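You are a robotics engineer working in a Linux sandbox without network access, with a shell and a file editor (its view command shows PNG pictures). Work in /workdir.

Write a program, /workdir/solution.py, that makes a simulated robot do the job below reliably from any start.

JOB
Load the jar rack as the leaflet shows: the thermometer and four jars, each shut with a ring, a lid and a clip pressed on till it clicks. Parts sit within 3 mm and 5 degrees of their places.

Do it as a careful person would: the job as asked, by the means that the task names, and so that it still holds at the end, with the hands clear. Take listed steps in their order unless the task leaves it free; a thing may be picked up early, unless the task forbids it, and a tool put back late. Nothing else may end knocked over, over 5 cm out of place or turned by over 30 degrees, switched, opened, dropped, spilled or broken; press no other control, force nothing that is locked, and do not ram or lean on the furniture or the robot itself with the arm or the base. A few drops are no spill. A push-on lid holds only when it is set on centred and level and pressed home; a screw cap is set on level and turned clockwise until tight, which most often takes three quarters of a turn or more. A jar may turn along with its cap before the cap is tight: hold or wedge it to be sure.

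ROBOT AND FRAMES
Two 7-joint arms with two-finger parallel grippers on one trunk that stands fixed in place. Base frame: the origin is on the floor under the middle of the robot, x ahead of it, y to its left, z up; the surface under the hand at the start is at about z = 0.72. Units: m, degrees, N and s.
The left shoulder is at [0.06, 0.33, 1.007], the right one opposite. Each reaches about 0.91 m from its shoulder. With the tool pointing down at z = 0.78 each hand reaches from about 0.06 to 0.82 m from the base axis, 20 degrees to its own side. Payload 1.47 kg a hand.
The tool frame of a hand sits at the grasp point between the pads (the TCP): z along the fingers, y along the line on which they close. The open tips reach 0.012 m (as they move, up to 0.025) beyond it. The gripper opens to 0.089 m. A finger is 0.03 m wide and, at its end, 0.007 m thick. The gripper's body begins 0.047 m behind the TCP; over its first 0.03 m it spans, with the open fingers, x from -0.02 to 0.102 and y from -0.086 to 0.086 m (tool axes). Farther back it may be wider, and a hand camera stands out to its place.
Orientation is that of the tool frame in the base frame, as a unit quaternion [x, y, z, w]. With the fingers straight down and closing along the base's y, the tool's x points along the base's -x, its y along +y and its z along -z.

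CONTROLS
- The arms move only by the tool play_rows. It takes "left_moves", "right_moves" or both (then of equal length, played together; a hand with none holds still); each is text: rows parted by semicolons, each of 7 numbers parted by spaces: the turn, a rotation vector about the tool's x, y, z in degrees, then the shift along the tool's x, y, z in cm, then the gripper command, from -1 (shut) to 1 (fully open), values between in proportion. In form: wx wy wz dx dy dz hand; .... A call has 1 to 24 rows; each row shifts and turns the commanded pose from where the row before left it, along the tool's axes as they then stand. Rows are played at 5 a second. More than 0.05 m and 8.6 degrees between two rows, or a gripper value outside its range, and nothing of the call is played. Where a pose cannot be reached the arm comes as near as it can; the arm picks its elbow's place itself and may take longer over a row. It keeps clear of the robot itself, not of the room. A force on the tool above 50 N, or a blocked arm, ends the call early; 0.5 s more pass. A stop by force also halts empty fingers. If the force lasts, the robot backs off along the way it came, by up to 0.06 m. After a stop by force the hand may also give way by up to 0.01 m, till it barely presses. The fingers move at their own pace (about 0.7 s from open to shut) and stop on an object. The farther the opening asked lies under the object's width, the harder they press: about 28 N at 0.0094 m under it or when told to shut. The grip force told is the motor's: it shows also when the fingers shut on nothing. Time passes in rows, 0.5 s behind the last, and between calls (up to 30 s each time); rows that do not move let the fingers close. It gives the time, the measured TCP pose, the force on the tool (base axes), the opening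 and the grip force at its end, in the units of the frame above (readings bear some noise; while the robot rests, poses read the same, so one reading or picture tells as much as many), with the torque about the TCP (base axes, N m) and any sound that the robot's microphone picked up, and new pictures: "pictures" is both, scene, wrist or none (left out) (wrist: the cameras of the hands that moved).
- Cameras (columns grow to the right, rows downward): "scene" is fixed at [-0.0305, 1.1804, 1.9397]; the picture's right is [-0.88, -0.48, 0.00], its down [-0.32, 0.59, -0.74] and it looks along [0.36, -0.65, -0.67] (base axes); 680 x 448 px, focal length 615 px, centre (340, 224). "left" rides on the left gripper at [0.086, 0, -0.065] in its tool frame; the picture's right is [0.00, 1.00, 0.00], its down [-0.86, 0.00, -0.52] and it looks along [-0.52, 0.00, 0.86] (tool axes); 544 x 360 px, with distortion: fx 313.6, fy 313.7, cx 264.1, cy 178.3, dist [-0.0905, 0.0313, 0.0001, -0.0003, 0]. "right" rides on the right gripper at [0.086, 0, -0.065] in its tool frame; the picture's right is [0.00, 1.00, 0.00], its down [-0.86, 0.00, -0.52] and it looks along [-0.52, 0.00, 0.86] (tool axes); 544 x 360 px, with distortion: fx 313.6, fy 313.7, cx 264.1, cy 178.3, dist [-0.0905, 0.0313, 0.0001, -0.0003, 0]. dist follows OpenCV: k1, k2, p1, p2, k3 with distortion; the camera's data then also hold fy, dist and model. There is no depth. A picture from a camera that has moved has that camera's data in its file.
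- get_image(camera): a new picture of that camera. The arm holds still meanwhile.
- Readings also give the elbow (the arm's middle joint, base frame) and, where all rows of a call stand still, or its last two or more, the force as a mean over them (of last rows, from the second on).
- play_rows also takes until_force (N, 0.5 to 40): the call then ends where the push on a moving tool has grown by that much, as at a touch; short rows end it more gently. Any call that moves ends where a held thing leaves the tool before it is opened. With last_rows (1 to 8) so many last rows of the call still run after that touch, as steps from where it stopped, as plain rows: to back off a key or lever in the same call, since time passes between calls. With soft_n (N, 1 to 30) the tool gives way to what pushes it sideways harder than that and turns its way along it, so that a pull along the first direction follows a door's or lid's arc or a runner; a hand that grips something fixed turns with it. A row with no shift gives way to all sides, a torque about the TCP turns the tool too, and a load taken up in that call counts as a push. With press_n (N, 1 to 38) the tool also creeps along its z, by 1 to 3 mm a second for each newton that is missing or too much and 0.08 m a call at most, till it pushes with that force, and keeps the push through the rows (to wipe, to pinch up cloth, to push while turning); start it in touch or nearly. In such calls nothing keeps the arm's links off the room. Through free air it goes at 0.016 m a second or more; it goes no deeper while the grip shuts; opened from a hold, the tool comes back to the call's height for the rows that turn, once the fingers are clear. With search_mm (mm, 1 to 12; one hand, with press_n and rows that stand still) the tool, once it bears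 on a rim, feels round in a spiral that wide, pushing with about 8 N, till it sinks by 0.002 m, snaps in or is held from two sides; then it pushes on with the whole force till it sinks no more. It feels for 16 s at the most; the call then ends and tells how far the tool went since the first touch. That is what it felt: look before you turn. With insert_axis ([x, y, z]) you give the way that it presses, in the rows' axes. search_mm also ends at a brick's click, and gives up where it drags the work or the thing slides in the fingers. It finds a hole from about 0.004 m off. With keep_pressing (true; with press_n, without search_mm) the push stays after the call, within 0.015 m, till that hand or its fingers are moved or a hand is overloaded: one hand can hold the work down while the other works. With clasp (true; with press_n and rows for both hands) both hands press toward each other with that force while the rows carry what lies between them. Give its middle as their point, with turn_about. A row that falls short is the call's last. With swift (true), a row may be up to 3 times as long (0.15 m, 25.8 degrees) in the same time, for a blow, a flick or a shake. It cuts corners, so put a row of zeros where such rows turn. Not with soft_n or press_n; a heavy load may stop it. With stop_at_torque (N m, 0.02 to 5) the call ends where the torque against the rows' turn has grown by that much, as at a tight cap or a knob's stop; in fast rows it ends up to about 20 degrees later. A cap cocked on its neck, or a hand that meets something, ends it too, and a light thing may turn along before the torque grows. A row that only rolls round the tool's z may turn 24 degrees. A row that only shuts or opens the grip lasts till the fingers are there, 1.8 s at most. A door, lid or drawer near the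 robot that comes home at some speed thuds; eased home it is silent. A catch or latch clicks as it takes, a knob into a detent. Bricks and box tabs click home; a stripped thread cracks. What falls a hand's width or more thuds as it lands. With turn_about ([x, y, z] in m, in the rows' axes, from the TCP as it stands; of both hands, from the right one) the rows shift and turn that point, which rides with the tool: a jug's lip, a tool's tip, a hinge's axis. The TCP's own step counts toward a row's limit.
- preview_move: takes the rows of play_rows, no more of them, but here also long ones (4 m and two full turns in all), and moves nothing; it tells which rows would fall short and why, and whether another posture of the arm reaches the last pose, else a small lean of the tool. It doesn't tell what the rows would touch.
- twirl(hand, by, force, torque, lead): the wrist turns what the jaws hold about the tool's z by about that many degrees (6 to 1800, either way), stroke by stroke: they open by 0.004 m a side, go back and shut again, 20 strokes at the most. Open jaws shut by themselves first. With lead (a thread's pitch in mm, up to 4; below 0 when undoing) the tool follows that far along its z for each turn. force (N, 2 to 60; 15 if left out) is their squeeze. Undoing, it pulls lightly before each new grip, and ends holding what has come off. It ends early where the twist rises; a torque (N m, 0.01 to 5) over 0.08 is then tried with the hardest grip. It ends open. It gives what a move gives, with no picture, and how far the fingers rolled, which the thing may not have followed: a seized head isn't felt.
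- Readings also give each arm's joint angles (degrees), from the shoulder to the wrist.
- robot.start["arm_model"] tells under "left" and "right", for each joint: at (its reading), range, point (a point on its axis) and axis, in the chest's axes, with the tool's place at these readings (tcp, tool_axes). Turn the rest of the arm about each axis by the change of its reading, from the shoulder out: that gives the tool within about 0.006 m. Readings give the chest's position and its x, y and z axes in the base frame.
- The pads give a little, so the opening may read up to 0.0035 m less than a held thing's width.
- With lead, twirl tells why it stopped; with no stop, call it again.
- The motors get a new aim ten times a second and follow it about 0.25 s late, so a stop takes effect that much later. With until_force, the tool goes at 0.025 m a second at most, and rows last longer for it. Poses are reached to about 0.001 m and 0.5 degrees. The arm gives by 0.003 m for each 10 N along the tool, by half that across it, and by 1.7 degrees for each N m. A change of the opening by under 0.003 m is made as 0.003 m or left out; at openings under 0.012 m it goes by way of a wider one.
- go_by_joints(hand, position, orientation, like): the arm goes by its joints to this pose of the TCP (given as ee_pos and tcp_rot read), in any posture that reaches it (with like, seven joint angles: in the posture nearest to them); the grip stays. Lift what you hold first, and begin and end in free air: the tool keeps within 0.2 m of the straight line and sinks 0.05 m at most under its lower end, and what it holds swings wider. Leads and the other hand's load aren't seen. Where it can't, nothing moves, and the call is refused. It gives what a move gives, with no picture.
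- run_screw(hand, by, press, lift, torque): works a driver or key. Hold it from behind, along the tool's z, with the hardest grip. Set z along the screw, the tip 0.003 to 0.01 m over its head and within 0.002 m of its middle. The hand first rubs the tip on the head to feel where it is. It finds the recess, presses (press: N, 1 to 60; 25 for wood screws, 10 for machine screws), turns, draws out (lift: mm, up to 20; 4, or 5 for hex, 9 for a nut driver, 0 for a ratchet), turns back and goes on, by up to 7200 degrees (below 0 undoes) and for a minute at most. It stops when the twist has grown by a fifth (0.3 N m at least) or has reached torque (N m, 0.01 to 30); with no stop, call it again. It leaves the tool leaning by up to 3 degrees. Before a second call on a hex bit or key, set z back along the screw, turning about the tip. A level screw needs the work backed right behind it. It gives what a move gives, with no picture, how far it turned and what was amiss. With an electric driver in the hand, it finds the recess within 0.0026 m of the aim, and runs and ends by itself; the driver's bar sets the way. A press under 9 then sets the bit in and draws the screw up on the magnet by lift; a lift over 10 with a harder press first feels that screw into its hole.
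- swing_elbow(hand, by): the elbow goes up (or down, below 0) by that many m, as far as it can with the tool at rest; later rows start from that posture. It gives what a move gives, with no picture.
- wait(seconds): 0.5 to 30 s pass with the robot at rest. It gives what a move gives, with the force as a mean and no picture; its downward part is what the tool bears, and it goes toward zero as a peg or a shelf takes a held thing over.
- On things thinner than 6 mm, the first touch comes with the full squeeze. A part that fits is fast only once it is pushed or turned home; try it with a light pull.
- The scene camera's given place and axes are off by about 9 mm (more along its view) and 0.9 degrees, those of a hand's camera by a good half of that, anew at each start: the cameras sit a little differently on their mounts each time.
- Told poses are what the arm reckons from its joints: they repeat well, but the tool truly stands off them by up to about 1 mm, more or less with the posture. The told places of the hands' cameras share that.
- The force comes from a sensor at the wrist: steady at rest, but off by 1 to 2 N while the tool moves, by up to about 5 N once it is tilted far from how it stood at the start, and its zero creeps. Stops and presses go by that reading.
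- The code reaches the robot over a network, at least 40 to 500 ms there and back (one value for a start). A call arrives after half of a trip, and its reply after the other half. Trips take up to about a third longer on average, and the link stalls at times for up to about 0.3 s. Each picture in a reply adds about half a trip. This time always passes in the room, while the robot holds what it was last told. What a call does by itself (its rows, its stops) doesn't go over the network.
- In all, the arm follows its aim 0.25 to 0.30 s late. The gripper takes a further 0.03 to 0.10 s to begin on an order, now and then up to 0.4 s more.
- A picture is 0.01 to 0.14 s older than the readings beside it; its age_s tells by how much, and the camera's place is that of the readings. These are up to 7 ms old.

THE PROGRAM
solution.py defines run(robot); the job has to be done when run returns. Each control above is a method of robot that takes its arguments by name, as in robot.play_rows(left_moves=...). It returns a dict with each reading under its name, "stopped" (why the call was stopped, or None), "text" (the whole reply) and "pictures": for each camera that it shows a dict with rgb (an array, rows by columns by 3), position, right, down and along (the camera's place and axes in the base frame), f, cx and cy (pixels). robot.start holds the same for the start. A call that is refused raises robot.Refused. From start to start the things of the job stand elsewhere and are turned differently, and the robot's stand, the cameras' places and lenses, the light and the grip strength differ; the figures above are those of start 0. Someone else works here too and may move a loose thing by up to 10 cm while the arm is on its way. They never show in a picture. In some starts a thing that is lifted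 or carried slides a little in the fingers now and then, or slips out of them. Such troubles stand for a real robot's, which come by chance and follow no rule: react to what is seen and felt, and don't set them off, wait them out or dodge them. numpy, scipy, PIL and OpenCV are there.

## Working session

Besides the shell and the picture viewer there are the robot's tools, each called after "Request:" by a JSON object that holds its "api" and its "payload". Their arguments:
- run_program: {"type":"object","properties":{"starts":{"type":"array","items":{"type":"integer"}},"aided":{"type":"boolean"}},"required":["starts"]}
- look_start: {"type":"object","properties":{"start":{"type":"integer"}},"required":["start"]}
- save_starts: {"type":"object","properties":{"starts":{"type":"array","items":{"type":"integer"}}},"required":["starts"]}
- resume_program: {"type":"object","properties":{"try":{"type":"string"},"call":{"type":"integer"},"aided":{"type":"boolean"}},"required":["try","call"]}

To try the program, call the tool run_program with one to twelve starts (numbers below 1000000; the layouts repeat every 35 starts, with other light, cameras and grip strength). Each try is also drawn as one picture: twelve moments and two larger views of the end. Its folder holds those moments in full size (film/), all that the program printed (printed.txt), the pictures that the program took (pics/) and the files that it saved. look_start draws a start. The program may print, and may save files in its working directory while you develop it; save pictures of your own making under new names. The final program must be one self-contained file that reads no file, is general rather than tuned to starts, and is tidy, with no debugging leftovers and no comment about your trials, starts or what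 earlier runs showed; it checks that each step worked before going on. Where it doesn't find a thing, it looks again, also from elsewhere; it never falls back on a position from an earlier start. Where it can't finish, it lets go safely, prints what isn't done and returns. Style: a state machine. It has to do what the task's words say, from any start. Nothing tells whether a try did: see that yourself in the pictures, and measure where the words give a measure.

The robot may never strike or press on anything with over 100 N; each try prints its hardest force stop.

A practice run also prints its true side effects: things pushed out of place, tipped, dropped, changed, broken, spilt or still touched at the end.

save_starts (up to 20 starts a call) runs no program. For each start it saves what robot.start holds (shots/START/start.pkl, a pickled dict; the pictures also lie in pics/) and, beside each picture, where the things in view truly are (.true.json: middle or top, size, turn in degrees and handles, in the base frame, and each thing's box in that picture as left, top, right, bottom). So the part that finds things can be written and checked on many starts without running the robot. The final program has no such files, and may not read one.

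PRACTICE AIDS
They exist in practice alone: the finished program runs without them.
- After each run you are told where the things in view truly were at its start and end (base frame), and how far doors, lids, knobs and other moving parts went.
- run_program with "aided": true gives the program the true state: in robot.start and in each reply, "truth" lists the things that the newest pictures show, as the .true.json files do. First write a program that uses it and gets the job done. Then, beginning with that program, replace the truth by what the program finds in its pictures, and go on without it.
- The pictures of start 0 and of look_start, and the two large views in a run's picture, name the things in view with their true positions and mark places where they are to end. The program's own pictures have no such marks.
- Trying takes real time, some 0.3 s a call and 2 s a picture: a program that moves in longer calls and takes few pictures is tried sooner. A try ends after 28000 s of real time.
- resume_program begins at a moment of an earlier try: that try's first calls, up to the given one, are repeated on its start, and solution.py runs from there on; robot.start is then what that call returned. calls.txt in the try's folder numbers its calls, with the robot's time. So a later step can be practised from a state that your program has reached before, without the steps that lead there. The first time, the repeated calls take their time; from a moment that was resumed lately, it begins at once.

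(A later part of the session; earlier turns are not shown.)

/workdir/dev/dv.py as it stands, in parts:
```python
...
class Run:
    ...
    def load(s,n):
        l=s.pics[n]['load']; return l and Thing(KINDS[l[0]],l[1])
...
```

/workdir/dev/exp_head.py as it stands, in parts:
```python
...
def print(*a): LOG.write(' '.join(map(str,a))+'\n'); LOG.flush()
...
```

Request:
{"api": "run_program", "payload": {"starts": [165,166,167,168,169,170,171,172,173,174,175,176]}}

```text
start 165: the program ran to its end; ended at 1274 s after 585 calls; force stops 0; side effects: none; picture: runs/042_start165/film.png
truly, at the start (base frame, m): jar rack middle [0.629, 0.159, 0.751], turned -80.0 degrees; cherry jar middle [0.623, 0.542, 0.769], turned -169.0 degrees; rubber sealing ring middle [0.537, 0.525, 0.74], turned -90.0 degrees; glass jar lid middle [0.53, -0.02, 0.737], turned 145.0 degrees; cherry jar middle [0.667, 0.412, 0.769], turned -15.0 degrees; rubber sealing ring middle [0.537, 0.462, 0.74], turned -90.0 degrees; glass jar lid middle [0.577, -0.107, 0.737], turned -90.0 degrees; cherry jar middle [0.739, 0.54, 0.769], turned -127.0 degrees; rubber sealing ring middle [0.537, 0.399, 0.74], turned -90.0 degrees; glass jar lid middle [0.667, -0.022, 0.737], turned -90.0 degrees; cherry jar middle [0.813, 0.46, 0.746], turned 88.0 degrees; rubber sealing ring middle [0.537, 0.336, 0.74], turned -90.0 degrees; glass jar lid middle [0.667, -0.107, 0.737], turned -90.0 degrees; preserving thermometer middle [0.692, 0.34, 0.798], turned -90.0 degrees; spring clip middle [0.507, -0.172, 0.735], turned -123.0 degrees; spring clip middle [0.696, -0.253, 0.733], turned 5.0 degrees
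truly, at the end (base frame, m): jar rack middle [0.629, 0.159, 0.751], turned -80.0 degrees; cherry jar middle [0.581, 0.193, 0.769], turned -38.0 degrees; rubber sealing ring middle [0.68, 0.124, 0.8], turned 8.0 degrees; glass jar lid middle [0.581, 0.193, 0.81], turned -18.0 degrees; cherry jar middle [0.596, 0.108, 0.769], turned 62.0 degrees; rubber sealing ring middle [0.663, 0.208, 0.8], turned 9.0 degrees; glass jar lid middle [0.596, 0.107, 0.81], turned 99.0 degrees; cherry jar middle [0.664, 0.209, 0.769], turned -145.0 degrees; rubber sealing ring middle [0.597, 0.108, 0.8], turned -1.0 degrees; glass jar lid middle [0.664, 0.208, 0.81], turned -59.0 degrees; cherry jar middle [0.68, 0.124, 0.769], turned 151.0 degrees; rubber sealing ring middle [0.582, 0.194, 0.8], turned 16.0 degrees; glass jar lid middle [0.68, 0.125, 0.81], turned -78.0 degrees; preserving thermometer middle [0.629, 0.159, 0.798], turned 25.0 degrees; spring clip middle [0.581, 0.193, 0.81], turned 100.0 degrees; spring clip middle [0.596, 0.108, 0.81], turned 101.0 degrees
Trouble: the ring slipped out of the fingers.
Trouble: the ring slipped out of the fingers.
Trouble: the ring slipped out of the fingers.
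Trouble: the fingers met something on their way down to the lid.
The rack is loaded.

start 166: the program ran to its end; ended at 1007 s after 491 calls; force stops 0; side effects: none; picture: runs/042_start166/film.png
truly, at the start (base frame, m): jar rack middle [0.635, 0.062, 0.751], turned -82.0 degrees; cherry jar middle [0.622, 0.415, 0.769], turned -90.0 degrees; rubber sealing ring middle [0.537, 0.425, 0.74], turned -90.0 degrees; glass jar lid middle [0.577, -0.122, 0.737], turned -90.0 degrees; cherry jar middle [0.641, 0.301, 0.769], turned 104.0 degrees; rubber sealing ring middle [0.537, 0.362, 0.74], turned -90.0 degrees; glass jar lid middle [0.485, -0.175, 0.735], turned 167.0 degrees; cherry jar middle [0.727, 0.431, 0.769], turned -177.0 degrees; rubber sealing ring middle [0.537, 0.299, 0.74], turned -90.0 degrees; glass jar lid middle [0.667, -0.122, 0.737], turned -90.0 degrees; cherry jar middle [0.727, 0.341, 0.769], turned -169.0 degrees; rubber sealing ring middle [0.537, 0.236, 0.74], turned -90.0 degrees; glass jar lid middle [0.731, -0.202, 0.737], turned -178.0 degrees; preserving thermometer middle [0.692, 0.24, 0.798], turned -90.0 degrees; spring clip middle [0.467, -0.263, 0.726], turned 92.0 degrees; spring clip middle [0.751, -0.289, 0.737], turned 90.0 degrees
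truly, at the end (base frame, m): jar rack middle [0.635, 0.062, 0.751], turned -83.0 degrees; cherry jar middle [0.599, 0.014, 0.769], turned 98.0 degrees; glass jar lid middle [0.682, 0.024, 0.81], turned -67.0 degrees; cherry jar middle [0.588, 0.099, 0.769], turned -69.0 degrees; rubber sealing ring middle [0.599, 0.015, 0.8], turned 100.0 degrees; glass jar lid middle [0.589, 0.099, 0.81], turned 131.0 degrees; cherry jar middle [0.673, 0.111, 0.769], turned 160.0 degrees; rubber sealing ring middle [0.674, 0.111, 0.8], turned 108.0 degrees; glass jar lid middle [0.6, 0.014, 0.81], turned 139.0 degrees; cherry jar middle [0.682, 0.024, 0.769], turned 168.0 degrees; rubber sealing ring middle [0.588, 0.1, 0.8], turned 116.0 degrees; glass jar lid middle [0.673, 0.111, 0.81], turned -151.0 degrees; preserving thermometer middle [0.635, 0.063, 0.798], turned -159.0 degrees; spring clip middle [0.588, 0.099, 0.81], turned 97.0 degrees; spring clip middle [0.599, 0.014, 0.81], turned 95.0 degrees; spring clip middle [0.673, 0.111, 0.81], turned 98.0 degrees
Trouble: the ring slipped out of the fingers.
The rack is loaded.

start 167: the program ran to its end; ended at 1063 s after 425 calls; force stops 0; side effects: none; picture: runs/042_start167/film.png
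truly, at the start (base frame, m): jar rack middle [0.587, 0.061, 0.751], turned -171.0 degrees; cherry jar middle [0.681, 0.417, 0.769], turned -94.0 degrees; rubber sealing ring middle [0.597, 0.433, 0.74], turned -94.0 degrees; glass jar lid middle [0.627, -0.122, 0.737], turned -90.0 degrees; cherry jar middle [0.662, 0.267, 0.769], turned -84.0 degrees; rubber sealing ring middle [0.593, 0.37, 0.74], turned -94.0 degrees; glass jar lid middle [0.606, -0.232, 0.737], turned 120.0 degrees; cherry jar middle [0.794, 0.38, 0.769], turned -6.0 degrees; rubber sealing ring middle [0.589, 0.307, 0.74], turned -94.0 degrees; glass jar lid middle [0.717, -0.122, 0.737], turned -90.0 degrees; cherry jar middle [0.788, 0.31, 0.769], turned 173.0 degrees; rubber sealing ring middle [0.584, 0.244, 0.74], turned -94.0 degrees; glass jar lid middle [0.56, -0.352, 0.735], turned 165.0 degrees; preserving thermometer middle [0.739, 0.238, 0.798], turned -94.0 degrees; spring clip middle [0.457, -0.238, 0.726], turned 147.0 degrees; spring clip middle [0.806, -0.219, 0.734], turned 88.0 degrees
truly, at the end (base frame, m): jar rack middle [0.587, 0.061, 0.751], turned -171.0 degrees; cherry jar middle [0.537, 0.098, 0.769], turned -94.0 degrees; rubber sealing ring middle [0.537, 0.098, 0.8], turned -97.0 degrees; glass jar lid middle [0.636, 0.025, 0.81], turned 83.0 degrees; cherry jar middle [0.623, 0.109, 0.769], turned -90.0 degrees; glass jar lid middle [0.537, 0.098, 0.81], turned 160.0 degrees; cherry jar middle [0.636, 0.025, 0.769], turned -38.0 degrees; rubber sealing ring middle [0.553, 0.012, 0.8], turned -107.0 degrees; glass jar lid middle [0.623, 0.109, 0.81], turned -62.0 degrees; cherry jar middle [0.552, 0.012, 0.769], turned -88.0 degrees; glass jar lid middle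 [0.553, 0.012, 0.81], turned 152.0 degrees; preserving thermometer middle [0.587, 0.062, 0.798], turned -109.0 degrees; spring clip middle [0.636, 0.025, 0.81], turned 100.0 degrees; spring clip middle [0.537, 0.098, 0.81], turned 100.0 degrees; spring clip middle [0.552, 0.012, 0.81], turned 100.0 degrees; spring clip middle [0.623, 0.109, 0.81], turned -80.0 degrees
The rack is loaded.

start 168: the program ran to its end; ended at 951 s after 441 calls; force stops 0; side effects: none; picture: runs/042_start168/film.png
truly, at the start (base frame, m): jar rack middle [0.661, 0.02, 0.751], turned -93.0 degrees; cherry jar middle [0.622, 0.364, 0.769], turned -90.0 degrees; rubber sealing ring middle [0.537, 0.374, 0.74], turned -90.0 degrees; glass jar lid middle [0.577, -0.172, 0.737], turned -90.0 degrees; cherry jar middle [0.625, 0.262, 0.769], turned 95.0 degrees; rubber sealing ring middle [0.537, 0.311, 0.74], turned -90.0 degrees; glass jar lid middle [0.543, -0.24, 0.737], turned -87.0 degrees; cherry jar middle [0.714, 0.379, 0.769], turned -144.0 degrees; rubber sealing ring middle [0.537, 0.248, 0.74], turned -90.0 degrees; glass jar lid middle [0.667, -0.172, 0.737], turned -90.0 degrees; cherry jar middle [0.718, 0.249, 0.769], turned 156.0 degrees; rubber sealing ring middle [0.537, 0.185, 0.74], turned -90.0 degrees; glass jar lid middle [0.702, -0.258, 0.737], turned -89.0 degrees; preserving thermometer middle [0.692, 0.189, 0.798], turned -90.0 degrees; spring clip middle [0.497, -0.358, 0.735], turned 98.0 degrees; spring clip middle [0.662, -0.42, 0.726], turned -177.0 degrees
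truly, at the end (base frame, m): jar rack middle [0.661, 0.02, 0.751], turned -93.0 degrees; cherry jar middle [0.701, -0.025, 0.769], turned 1.0 degrees; rubber sealing ring middle [0.615, -0.02, 0.8], turned -28.0 degrees; glass jar lid middle [0.7, -0.024, 0.81], turned -77.0 degrees; cherry jar middle [0.622, 0.066, 0.769], turned 14.0 degrees; rubber sealing ring middle [0.706, 0.061, 0.8], turned 27.0 degrees; glass jar lid middle [0.706, 0.061, 0.81], turned -56.0 degrees; cherry jar middle [0.707, 0.061, 0.769], turned -161.0 degrees; rubber sealing ring middle [0.623, 0.066, 0.8], turned 12.0 degrees; glass jar lid middle [0.614, -0.019, 0.81], turned 131.0 degrees; cherry jar middle [0.615, -0.02, 0.769], turned 17.0 degrees; rubber sealing ring middle [0.701, -0.025, 0.8], turned -118.0 degrees; glass jar lid middle [0.622, 0.066, 0.81], turned -62.0 degrees; preserving thermometer middle [0.662, 0.02, 0.798], turned -109.0 degrees; spring clip middle [0.622, 0.066, 0.81], turned 86.0 degrees; spring clip middle [0.707, 0.061, 0.81], turned 86.0 degrees
The rack is loaded.

start 169: the program ran to its end; ended at 922 s after 410 calls; force stops 0; side effects: none; picture: runs/042_start169/film.png
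truly, at the start (base frame, m): jar rack middle [0.64, 0.053, 0.751], turned -86.0 degrees; cherry jar middle [0.609, 0.428, 0.769], turned -5.0 degrees; rubber sealing ring middle [0.537, 0.425, 0.74], turned -90.0 degrees; glass jar lid middle [0.577, -0.122, 0.737], turned -90.0 degrees; cherry jar middle [0.624, 0.299, 0.769], turned -58.0 degrees; rubber sealing ring middle [0.537, 0.362, 0.74], turned -90.0 degrees; glass jar lid middle [0.393, -0.233, 0.728], turned 5.0 degrees; cherry jar middle [0.724, 0.414, 0.769], turned 19.0 degrees; rubber sealing ring middle [0.537, 0.299, 0.74], turned -90.0 degrees; glass jar lid middle [0.667, -0.122, 0.737], turned -90.0 degrees; cherry jar middle [0.707, 0.33, 0.769], turned -90.0 degrees; rubber sealing ring middle [0.537, 0.236, 0.74], turned -90.0 degrees; glass jar lid middle [0.667, -0.207, 0.737], turned -90.0 degrees; preserving thermometer middle [0.692, 0.24, 0.798], turned -90.0 degrees; spring clip middle [0.546, -0.319, 0.753], turned 157.0 degrees; spring clip middle [0.754, -0.35, 0.726], turned 37.0 degrees
truly, at the end (base frame, m): jar rack middle [0.64, 0.053, 0.751], turned -86.0 degrees; cherry jar middle [0.593, 0.092, 0.769], turned -28.0 degrees; rubber sealing ring middle [0.599, 0.007, 0.8], turned -102.0 degrees; glass jar lid middle [0.686, 0.013, 0.81], turned -71.0 degrees; cherry jar middle [0.68, 0.099, 0.769], turned -67.0 degrees; rubber sealing ring middle [0.593, 0.092, 0.8], turned -125.0 degrees; glass jar lid middle [0.593, 0.093, 0.81], turned 57.0 degrees; cherry jar middle [0.686, 0.013, 0.769], turned -14.0 degrees; rubber sealing ring middle [0.686, 0.013, 0.8], turned 114.0 degrees; glass jar lid middle [0.679, 0.099, 0.81], turned -72.0 degrees; cherry jar middle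 [0.599, 0.007, 0.769], turned -105.0 degrees; rubber sealing ring middle [0.681, 0.099, 0.8], turned -106.0 degrees; glass jar lid middle [0.598, 0.007, 0.81], turned 153.0 degrees; preserving thermometer middle [0.64, 0.054, 0.798], turned -58.0 degrees; spring clip middle [0.593, 0.092, 0.81], turned -86.0 degrees; spring clip middle [0.599, 0.007, 0.81], turned 94.0 degrees
The rack is loaded.

start 170: the program ran to its end; ended at 1254 s after 552 calls; force stops 0; side effects: none; picture: runs/042_start170/film.png
truly, at the start (base frame, m): jar rack middle [0.671, -0.073, 0.751], turned 94.0 degrees; cherry jar middle [0.672, -0.44, 0.769], turned -172.0 degrees; rubber sealing ring middle [0.763, -0.425, 0.74], turned 90.0 degrees; glass jar lid middle [0.723, 0.122, 0.737], turned 90.0 degrees; cherry jar middle [0.688, -0.283, 0.769], turned -91.0 degrees; rubber sealing ring middle [0.763, -0.362, 0.74], turned 90.0 degrees; glass jar lid middle [0.844, 0.242, 0.728], turned -94.0 degrees; cherry jar middle [0.557, -0.425, 0.769], turned 116.0 degrees; rubber sealing ring middle [0.763, -0.299, 0.74], turned 90.0 degrees; glass jar lid middle [0.633, 0.122, 0.737], turned 90.0 degrees; cherry jar middle [0.605, -0.334, 0.769], turned 24.0 degrees; rubber sealing ring middle [0.763, -0.236, 0.74], turned 90.0 degrees; glass jar lid middle [0.538, 0.35, 0.733], turned -55.0 degrees; preserving thermometer middle [0.608, -0.24, 0.798], turned 90.0 degrees; spring clip middle [0.771, 0.204, 0.735], turned 57.0 degrees; spring clip middle [0.597, 0.245, 0.735], turned -173.0 degrees
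truly, at the end (base frame, m): jar rack middle [0.671, -0.073, 0.751], turned 94.0 degrees; cherry jar middle [0.711, -0.028, 0.769], turned -142.0 degrees; rubber sealing ring middle [0.632, -0.119, 0.8], turned -20.0 degrees; glass jar lid middle [0.625, -0.033, 0.81], turned 77.0 degrees; cherry jar middle [0.717, -0.112, 0.769], turned -76.0 degrees; rubber sealing ring middle [0.625, -0.033, 0.8], turned 40.0 degrees; glass jar lid middle [0.631, -0.119, 0.81], turned -131.0 degrees; cherry jar middle [0.632, -0.119, 0.769], turned 83.0 degrees; rubber sealing ring middle [0.711, -0.027, 0.8], turned 62.0 degrees; glass jar lid middle [0.716, -0.112, 0.81], turned 67.0 degrees; cherry jar middle [0.626, -0.033, 0.769], turned -74.0 degrees; rubber sealing ring middle [0.716, -0.112, 0.8], turned 45.0 degrees; glass jar lid middle [0.711, -0.029, 0.81], turned 142.0 degrees; preserving thermometer middle [0.671, -0.073, 0.798], turned 93.0 degrees; spring clip middle [0.626, -0.033, 0.81], turned 93.0 degrees; spring clip middle [0.632, -0.119, 0.81], turned 93.0 degrees
Trouble: the jar slipped out of the fingers.
Trouble: the jar slipped out of the fingers.
Trouble: the clip slipped out of the fingers.
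The rack is loaded.

start 171: the program ran to its end; ended at 1154 s after 494 calls; force stops 0; side effects: none; picture: runs/042_start171/film.png
truly, at the start (base frame, m): jar rack middle [0.584, 0.06, 0.751], turned -102.0 degrees; cherry jar middle [0.622, 0.415, 0.769], turned -90.0 degrees; rubber sealing ring middle [0.537, 0.425, 0.74], turned -90.0 degrees; glass jar lid middle [0.577, -0.122, 0.737], turned -90.0 degrees; cherry jar middle [0.61, 0.333, 0.769], turned 101.0 degrees; rubber sealing ring middle [0.537, 0.362, 0.74], turned -90.0 degrees; glass jar lid middle [0.547, -0.216, 0.737], turned -79.0 degrees; cherry jar middle [0.813, 0.458, 0.745], turned -88.0 degrees; rubber sealing ring middle [0.537, 0.299, 0.74], turned -90.0 degrees; glass jar lid middle [0.709, -0.12, 0.737], turned 88.0 degrees; cherry jar middle [0.717, 0.373, 0.769], turned -1.0 degrees; rubber sealing ring middle [0.537, 0.236, 0.74], turned -90.0 degrees; glass jar lid middle [0.667, -0.207, 0.737], turned -90.0 degrees; preserving thermometer middle [0.692, 0.24, 0.798], turned -90.0 degrees; spring clip middle [0.448, -0.252, 0.726], turned 47.0 degrees; spring clip middle [0.526, -0.345, 0.735], turned 166.0 degrees
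truly, at the end (base frame, m): jar rack middle [0.584, 0.06, 0.751], turned -102.0 degrees; cherry jar middle [0.636, 0.093, 0.769], turned 138.0 degrees; rubber sealing ring middle [0.637, 0.093, 0.8], turned 145.0 degrees; glass jar lid middle [0.617, 0.009, 0.81], turned 46.0 degrees; cherry jar middle [0.552, 0.111, 0.769], turned -31.0 degrees; rubber sealing ring middle [0.553, 0.111, 0.8], turned 138.0 degrees; glass jar lid middle [0.553, 0.111, 0.81], turned 30.0 degrees; cherry jar middle [0.617, 0.009, 0.769], turned 7.0 degrees; rubber sealing ring middle [0.617, 0.009, 0.8], turned 127.0 degrees; glass jar lid middle [0.636, 0.093, 0.81], turned 106.0 degrees; cherry jar middle [0.534, 0.028, 0.769], turned -149.0 degrees; rubber sealing ring middle [0.535, 0.028, 0.8], turned 154.0 degrees; glass jar lid middle [0.536, 0.027, 0.81], turned 54.0 degrees; preserving thermometer middle [0.583, 0.06, 0.798], turned 134.0 degrees; spring clip middle [0.534, 0.028, 0.81], turned 78.0 degrees; spring clip middle [0.636, 0.093, 0.81], turned -102.0 degrees
The rack is loaded.

start 172: the program ran to its end; ended at 1180 s after 506 calls; force stops 0; side effects: none; picture: runs/042_start172/film.png
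truly, at the start (base frame, m): jar rack middle [0.618, 0.079, 0.751], turned -89.0 degrees; cherry jar middle [0.622, 0.415, 0.769], turned -90.0 degrees; rubber sealing ring middle [0.537, 0.425, 0.74], turned -90.0 degrees; glass jar lid middle [0.577, -0.122, 0.737], turned -90.0 degrees; cherry jar middle [0.622, 0.33, 0.769], turned -90.0 degrees; rubber sealing ring middle [0.537, 0.362, 0.74], turned -90.0 degrees; glass jar lid middle [0.549, -0.215, 0.737], turned 3.0 degrees; cherry jar middle [0.707, 0.402, 0.769], turned -99.0 degrees; rubber sealing ring middle [0.537, 0.299, 0.74], turned -90.0 degrees; glass jar lid middle [0.675, -0.111, 0.737], turned 83.0 degrees; cherry jar middle [0.707, 0.33, 0.769], turned -90.0 degrees; rubber sealing ring middle [0.537, 0.236, 0.74], turned -90.0 degrees; glass jar lid middle [0.761, -0.255, 0.735], turned -24.0 degrees; preserving thermometer middle [0.692, 0.24, 0.798], turned -90.0 degrees; spring clip middle [0.49, -0.164, 0.735], turned 125.0 degrees; spring clip middle [0.502, -0.347, 0.732], turned 152.0 degrees
truly, at the end (base frame, m): jar rack middle [0.618, 0.079, 0.751], turned -89.0 degrees; cherry jar middle [0.576, 0.036, 0.769], turned -119.0 degrees; rubber sealing ring middle [0.662, 0.037, 0.8], turned -173.0 degrees; glass jar lid middle [0.662, 0.038, 0.81], turned -74.0 degrees; cherry jar middle [0.66, 0.124, 0.769], turned -174.0 degrees; rubber sealing ring middle [0.66, 0.124, 0.8], turned -90.0 degrees; glass jar lid middle [0.661, 0.124, 0.81], turned 41.0 degrees; cherry jar middle [0.575, 0.122, 0.769], turned -172.0 degrees; glass jar lid middle [0.575, 0.122, 0.81], turned 111.0 degrees; cherry jar middle [0.662, 0.037, 0.769], turned 136.0 degrees; rubber sealing ring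 middle [0.575, 0.122, 0.8], turned -88.0 degrees; glass jar lid middle [0.576, 0.036, 0.81], turned 83.0 degrees; preserving thermometer middle [0.618, 0.079, 0.798], turned -74.0 degrees; spring clip middle [0.575, 0.122, 0.81], turned 91.0 degrees; spring clip middle [0.662, 0.037, 0.81], turned 93.0 degrees; spring clip middle [0.66, 0.124, 0.81], turned 89.0 degrees
Trouble: the fingers met something on their way down to the jar.
Trouble: the ring slipped out of the fingers.
The rack is loaded.

start 173: the program ran to its end; ended at 1038 s after 506 calls; force stops 0; side effects: none; picture: runs/042_start173/film.png
truly, at the start (base frame, m): jar rack middle [0.653, 0.121, 0.751], turned -93.0 degrees; cherry jar middle [0.626, 0.487, 0.769], turned 144.0 degrees; rubber sealing ring middle [0.537, 0.475, 0.74], turned -90.0 degrees; glass jar lid middle [0.577, -0.072, 0.737], turned -90.0 degrees; cherry jar middle [0.626, 0.311, 0.769], turned 90.0 degrees; rubber sealing ring middle [0.537, 0.412, 0.74], turned -90.0 degrees; glass jar lid middle [0.474, -0.261, 0.733], turned -84.0 degrees; cherry jar middle [0.729, 0.464, 0.769], turned 37.0 degrees; rubber sealing ring middle [0.537, 0.349, 0.74], turned -90.0 degrees; glass jar lid middle [0.667, -0.072, 0.737], turned -90.0 degrees; cherry jar middle [0.719, 0.352, 0.769], turned 56.0 degrees; rubber sealing ring middle [0.537, 0.286, 0.74], turned -90.0 degrees; glass jar lid middle [0.667, -0.157, 0.737], turned -90.0 degrees; preserving thermometer middle [0.692, 0.29, 0.798], turned -90.0 degrees; spring clip middle [0.519, -0.157, 0.735], turned 109.0 degrees; spring clip middle [0.74, -0.262, 0.735], turned -89.0 degrees
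truly, at the end (base frame, m): jar rack middle [0.653, 0.121, 0.751], turned -93.0 degrees; cherry jar middle [0.697, 0.162, 0.769], turned 34.0 degrees; glass jar lid middle [0.693, 0.076, 0.81], turned -33.0 degrees; cherry jar middle [0.611, 0.165, 0.769], turned 18.0 degrees; rubber sealing ring middle [0.696, 0.163, 0.8], turned -78.0 degrees; glass jar lid middle [0.612, 0.165, 0.81], turned 80.0 degrees; cherry jar middle [0.694, 0.075, 0.769], turned 9.0 degrees; rubber sealing ring middle [0.606, 0.08, 0.8], turned -11.0 degrees; glass jar lid middle [0.697, 0.163, 0.81], turned -73.0 degrees; cherry jar middle [0.607, 0.08, 0.769], turned -26.0 degrees; rubber sealing ring middle [0.612, 0.165, 0.8], turned -11.0 degrees; glass jar lid middle [0.606, 0.08, 0.81], turned -64.0 degrees; preserving thermometer middle [0.653, 0.121, 0.798], turned 6.0 degrees; spring clip middle [0.611, 0.165, 0.81], turned 89.0 degrees; spring clip middle [0.697, 0.162, 0.81], turned 86.0 degrees; spring clip middle [0.607, 0.08, 0.81], turned 87.0 degrees
Trouble: the ring slipped out of the fingers.
The rack is loaded.

start 174: the program ran to its end; ended at 1459 s after 568 calls; force stops 0; side effects: none; picture: runs/042_start174/film.png
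truly, at the start (base frame, m): jar rack middle [0.601, 0.163, 0.751], turned 12.0 degrees; cherry jar middle [0.626, 0.516, 0.769], turned -90.0 degrees; rubber sealing ring middle [0.541, 0.525, 0.74], turned -90.0 degrees; glass jar lid middle [0.577, -0.022, 0.737], turned -90.0 degrees; cherry jar middle [0.627, 0.431, 0.769], turned -90.0 degrees; rubber sealing ring middle [0.541, 0.462, 0.74], turned -90.0 degrees; glass jar lid middle [0.456, -0.216, 0.728], turned 104.0 degrees; cherry jar middle [0.749, 0.504, 0.769], turned 92.0 degrees; rubber sealing ring middle [0.542, 0.399, 0.74], turned -90.0 degrees; glass jar lid middle [0.667, -0.022, 0.737], turned -90.0 degrees; cherry jar middle [0.712, 0.431, 0.769], turned -90.0 degrees; rubber sealing ring middle [0.542, 0.336, 0.74], turned -90.0 degrees; glass jar lid middle [0.667, -0.107, 0.737], turned -90.0 degrees; preserving thermometer middle [0.697, 0.341, 0.798], turned -90.0 degrees; spring clip middle [0.502, -0.119, 0.735], turned -48.0 degrees; spring clip middle [0.598, -0.195, 0.753], turned -90.0 degrees
truly, at the end (base frame, m): jar rack middle [0.601, 0.163, 0.751], turned 12.0 degrees; cherry jar middle [0.549, 0.196, 0.769], turned -13.0 degrees; rubber sealing ring middle [0.57, 0.111, 0.8], turned -17.0 degrees; glass jar lid middle [0.633, 0.216, 0.81], turned 45.0 degrees; cherry jar middle [0.633, 0.215, 0.769], turned 9.0 degrees; glass jar lid middle [0.548, 0.196, 0.81], turned -112.0 degrees; cherry jar middle [0.569, 0.111, 0.769], turned 60.0 degrees; rubber sealing ring middle [0.548, 0.195, 0.8], turned 2.0 degrees; glass jar lid middle [0.652, 0.128, 0.81], turned -83.0 degrees; cherry jar middle [0.651, 0.129, 0.769], turned 114.0 degrees; rubber sealing ring middle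 [0.633, 0.215, 0.8], turned 27.0 degrees; glass jar lid middle [0.57, 0.111, 0.81], turned 161.0 degrees; preserving thermometer middle [0.6, 0.163, 0.798], turned -2.0 degrees; spring clip middle [0.549, 0.196, 0.81], turned 105.0 degrees; spring clip middle [0.633, 0.215, 0.81], turned -77.0 degrees; spring clip middle [0.569, 0.111, 0.81], turned 103.0 degrees
Trouble: the jar slipped out of the fingers.
Trouble: the lid slipped out of the fingers.
Trouble: the clip does not lie as it should.
The rack is loaded.

start 175: the program ran to its end; ended at 1152 s after 466 calls; force stops 0; side effects: none; picture: runs/042_start175/film.png
truly, at the start (base frame, m): jar rack middle [0.65, -0.006, 0.751], turned -94.0 degrees; cherry jar middle [0.623, 0.398, 0.769], turned -139.0 degrees; rubber sealing ring middle [0.537, 0.375, 0.74], turned -90.0 degrees; glass jar lid middle [0.577, -0.172, 0.737], turned -90.0 degrees; cherry jar middle [0.622, 0.28, 0.769], turned -90.0 degrees; rubber sealing ring middle [0.537, 0.312, 0.74], turned -90.0 degrees; glass jar lid middle [0.577, -0.257, 0.737], turned -90.0 degrees; cherry jar middle [0.707, 0.337, 0.769], turned 170.0 degrees; rubber sealing ring middle [0.537, 0.249, 0.74], turned -90.0 degrees; glass jar lid middle [0.667, -0.172, 0.737], turned -90.0 degrees; cherry jar middle [0.707, 0.254, 0.769], turned -111.0 degrees; rubber sealing ring middle [0.537, 0.186, 0.74], turned -90.0 degrees; glass jar lid middle [0.667, -0.257, 0.737], turned -90.0 degrees; preserving thermometer middle [0.692, 0.19, 0.798], turned -90.0 degrees; spring clip middle [0.513, -0.31, 0.735], turned -145.0 degrees; spring clip middle [0.759, -0.351, 0.733], turned 88.0 degrees
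truly, at the end (base frame, m): jar rack middle [0.65, -0.006, 0.751], turned -94.0 degrees; cherry jar middle [0.611, 0.041, 0.769], turned -43.0 degrees; rubber sealing ring middle [0.697, 0.035, 0.8], turned -11.0 degrees; glass jar lid middle [0.696, 0.034, 0.81], turned -60.0 degrees; cherry jar middle [0.604, -0.047, 0.769], turned 70.0 degrees; rubber sealing ring middle [0.611, 0.041, 0.8], turned 40.0 degrees; glass jar lid middle [0.611, 0.042, 0.81], turned 58.0 degrees; cherry jar middle [0.697, 0.034, 0.769], turned 152.0 degrees; rubber sealing ring middle [0.604, -0.047, 0.8], turned 55.0 degrees; glass jar lid middle [0.603, -0.047, 0.81], turned 30.0 degrees; cherry jar middle [0.69, -0.053, 0.769], turned -118.0 degrees; glass jar lid middle [0.69, -0.052, 0.81], turned -74.0 degrees; preserving thermometer middle [0.649, -0.006, 0.798], turned -108.0 degrees; spring clip middle [0.69, -0.053, 0.81], turned 86.0 degrees; spring clip middle [0.604, -0.047, 0.81], turned 86.0 degrees; spring clip middle [0.697, 0.034, 0.81], turned 86.0 degrees
The rack is loaded.

start 176: the program ran to its end; ended at 982 s after 460 calls; force stops 0; side effects: none; picture: runs/042_start176/film.png
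truly, at the start (base frame, m): jar rack middle [0.603, 0.063, 0.751], turned -7.0 degrees; cherry jar middle [0.622, 0.415, 0.769], turned -90.0 degrees; rubber sealing ring middle [0.537, 0.425, 0.74], turned -90.0 degrees; glass jar lid middle [0.575, -0.123, 0.737], turned -89.0 degrees; cherry jar middle [0.622, 0.33, 0.769], turned -90.0 degrees; rubber sealing ring middle [0.537, 0.362, 0.74], turned -90.0 degrees; glass jar lid middle [0.502, -0.185, 0.737], turned -62.0 degrees; cherry jar middle [0.732, 0.453, 0.769], turned -142.0 degrees; rubber sealing ring middle [0.537, 0.299, 0.74], turned -90.0 degrees; glass jar lid middle [0.735, -0.119, 0.737], turned 106.0 degrees; cherry jar middle [0.815, 0.329, 0.746], turned -76.0 degrees; rubber sealing ring middle [0.537, 0.236, 0.74], turned -90.0 degrees; glass jar lid middle [0.766, -0.264, 0.734], turned -8.0 degrees; preserving thermometer middle [0.692, 0.24, 0.798], turned -90.0 degrees; spring clip middle [0.489, -0.27, 0.733], turned -36.0 degrees; spring clip middle [0.6, -0.295, 0.753], turned -89.0 degrees
truly, at the end (base frame, m): jar rack middle [0.603, 0.063, 0.751], turned -7.0 degrees; cherry jar middle [0.64, 0.015, 0.769], turned 155.0 degrees; rubber sealing ring middle [0.652, 0.1, 0.8], turned 40.0 degrees; glass jar lid middle [0.565, 0.11, 0.81], turned -55.0 degrees; cherry jar middle [0.565, 0.11, 0.769], turned 81.0 degrees; rubber sealing ring middle [0.556, 0.026, 0.8], turned -141.0 degrees; glass jar lid middle [0.652, 0.1, 0.81], turned -26.0 degrees; cherry jar middle [0.651, 0.1, 0.769], turned -172.0 degrees; glass jar lid middle [0.639, 0.015, 0.81], turned 108.0 degrees; cherry jar middle [0.555, 0.026, 0.769], turned 59.0 degrees; rubber sealing ring middle [0.64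, 0.015, 0.8], turned 110.0 degrees; glass jar lid middle [0.554, 0.027, 0.81], turned -91.0 degrees; preserving thermometer middle [0.603, 0.063, 0.798], turned -112.0 degrees; spring clip middle [0.555, 0.026, 0.81], turned 83.0 degrees; spring clip middle [0.651, 0.1, 0.81], turned 83.0 degrees; spring clip middle [0.565, 0.111, 0.81], turned 83.0 degrees
Trouble: the fingers did not close on the lid.
The rack is loaded.
```

```bash
cd /workdir; cmp solution.py /tmp/solution_042.py && cmp solution.py runs/042_start176/solution.py && echo same; python -c "
from PIL import Image
print(Image.open('runs/042_start166/film.png').size)"; ls runs/042_start166/film; ls runs/042_start166/pics | tail -5; cat dev/clean.py
```

```text
same
(1280, 1000)
00_0s.png
01_27s.png
02_74s.png
03_131s.png
04_169s.png
05_243s.png
06_310s.png
07_439s.png
08_541s.png
09_669s.png
10_919s.png
11_1007s.png
525_left.png
532_left.json
532_left.png
539_left.json
539_left.png
# pictures of a run of the clean build: call number, time, file, tool pose
import json,glob,numpy as np
from scipy.spatial.transform import Rotation
M=np.eye(4); M[:3,:3]=Rotation.from_matrix(np.array([[0,1,0],[-0.8552,0,-0.5183],[-0.5183,0,0.8552]]).T).as_matrix(); M[:3,3]=[0.086,0,-0.065]
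def shots(run):
    calls=[l.split() for l in open(f'/workdir/runs/{run}/calls.txt') if l[0].isdigit()]
    imgs=[(int(c[0]),float(c[1])) for c in calls if c[3]=='get_image']
    fs=sorted((f for f in glob.glob(f'/workdir/runs/{run}/pics/*.json') if '/000_' not in f),key=lambda f:int(f.split('/')[-1].split('_')[0]))
    for (n,t),f in zip(imgs,fs):
        d=json.load(open(f)); C=np.eye(4); C[:3,:3]=np.c_[d['right'],d['down'],d['along']]; C[:3,3]=d['position']
        yield n,t,f,d,C@np.linalg.inv(M)
if __name__=='__main__':
    import sys
    out=['#%d t%d %s (%d %d %d) L%d'%(n,t,f.split('/')[-1][:5],*(1000*T[:3,3]),np.degrees(np.arccos(np.clip(-T[2,2],-1,1)))) for n,t,f,d,T in shots(sys.argv[1]) if float(sys.argv[2])<t<float(sys.argv[3])]
    for i in range(0,len(out),4): print(' | '.join(out[i:i+4]))
def rebuild(run):
    """views by call number, calibrated as the program did"""
    import cv2,pickle,os,sol_dev as S
    sh=list(shots(run)); L={}; V={}; order=[]
    for i,(n,t,f,d,T) in enumerate(sh):
        side=f.split('_')[-1][:-5]; rgb=cv2.imread(f[:-5]+'.png')[...,::-1].copy(); pic=dict(d,rgb=rgb)
        L.setdefault(side,S.Lens(pic)); v=S.View(pic,L[side],.03 if i in(3,7) else .0888); v.rgb=rgb; v.side=side; V[n]=v; order.append(v)
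    c=f'/tmp/reb_{run}.pkl'
    if not os.path.exists(c):
        vs={'left':order[0:3],'right':order[4:7]}; cu={'left':order[2:4],'right':order[6:8]}
        for s in vs: S.learn_table(L[s],vs[s]); S.find_mount(L[s],cu[s])
        high=vs['left']+vs['right']; fur={}
        for k in S.FURNITURE: fur[k]=S.find_furniture(k,high,fur.values())
        for s,ar in(('right',order[8:11]),('left',order[11:14])):
            assert all(v.side==s for v in ar); S.calibrate(L[s],cu[s],vs[s]+ar,[fur[k] for k in S.FURNITURE[:3]])
        pickle.dump(({s:(l.mount,l.table) for s,l in L.items()},[fur[k].frame for k in S.FURNITURE]),open(c,'wb'))
    m,fr=pickle.load(open(c,'rb'))
    for s in L: L[s].mount,L[s].table=m[s]
    return V,[S.Thing(k,f) for k,f in zip(S.FURNITURE,fr)]
```

View /workdir/runs/042_start166/film.png

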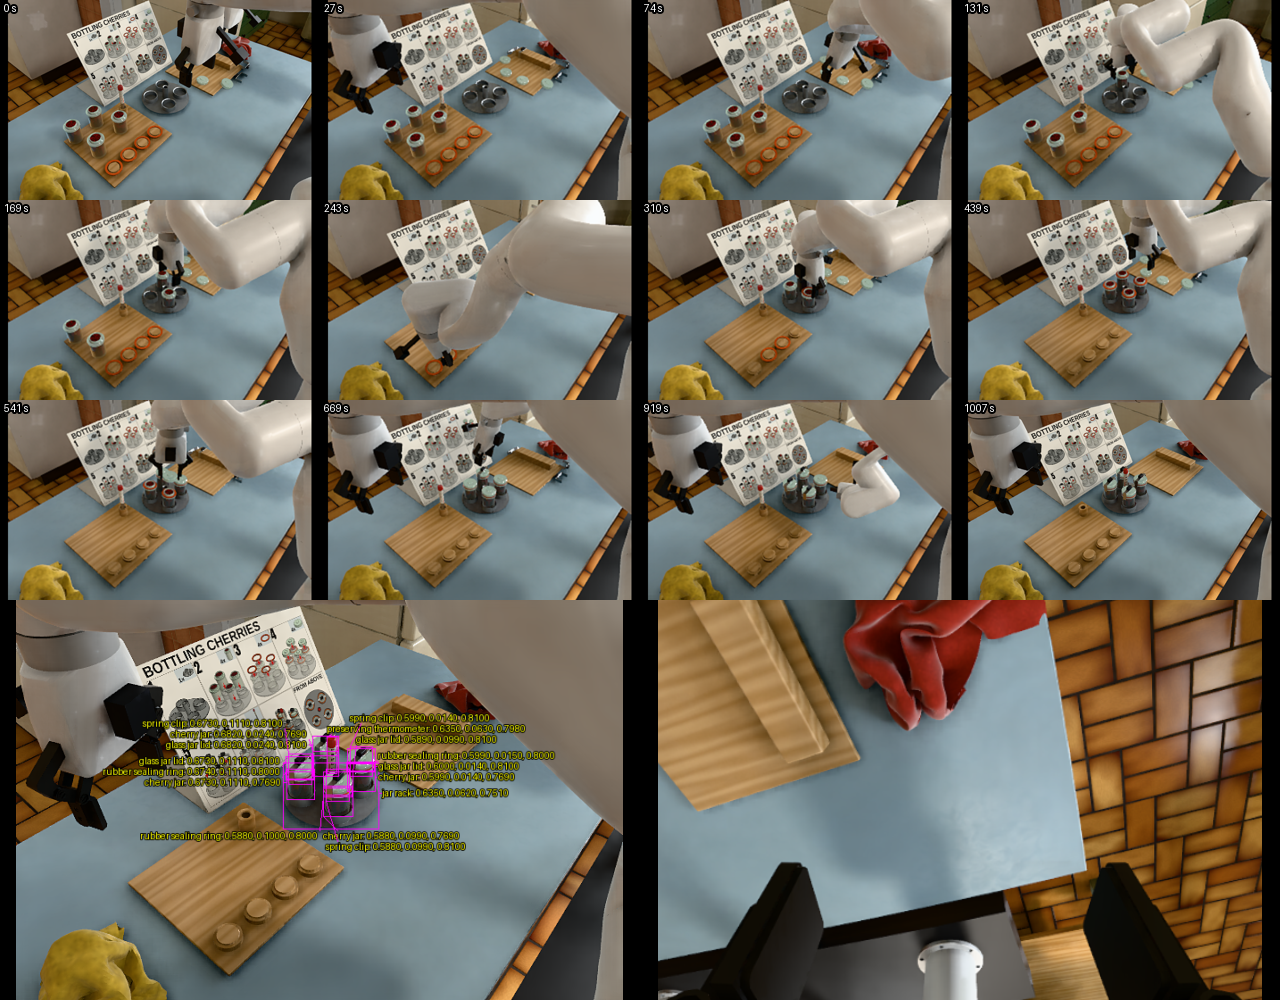

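```bash
cd /workdir; python - <<'E'
import glob,json,cv2,numpy as np
racks={165:(.629,.159),166:(.635,.062),167:(.587,.061),168:(.661,.02),169:(.64,.053),170:(.671,-.073),171:(.584,.06),172:(.618,.079),173:(.653,.121),174:(.601,.163),175:(.65,-.006),176:(.603,.063)}
ims=[]
for s,c in racks.items():
    f=sorted(glob.glob(f'runs/042_start{s}/pics/*.json'),key=lambda f:int(f.split('/')[-1].split('_')[0]))[-1]
    d=json.load(open(f)); im=cv2.imread(f[:-5]+'.png'); p=np.r_[c,.81]-d['position']
    u=d['cx']+d['f']*(p@d['right'])/(p@d['along']); v=d['cy']+d['f']*(p@d['down'])/(p@d['along'])
    im=cv2.getRectSubPix(im,(240,220),(float(u),float(v))); im=cv2.resize(im,(384,352),interpolation=cv2.INTER_CUBIC)
    cv2.putText(im,str(s),(5,22),0,.7,(0,255,255),2); ims.append(im)
cv2.imwrite('out/end042.png',np.vstack([np.hstack(ims[i:i+4]) for i in (0,4,8)]))
ims=[]
for s in racks:
    im=cv2.imread(sorted(glob.glob(f'runs/042_start{s}/film/*.png'))[-1]); im=cv2.resize(im,(425,280),interpolation=cv2.INTER_AREA)
    cv2.putText(im,str(s),(5,22),0,.7,(0,255,255),2); ims.append(im)
cv2.imwrite('out/scene042.png',np.vstack([np.hstack(ims[i:i+4]) for i in (0,4,8)]))
E
```

```text
(no output)
```

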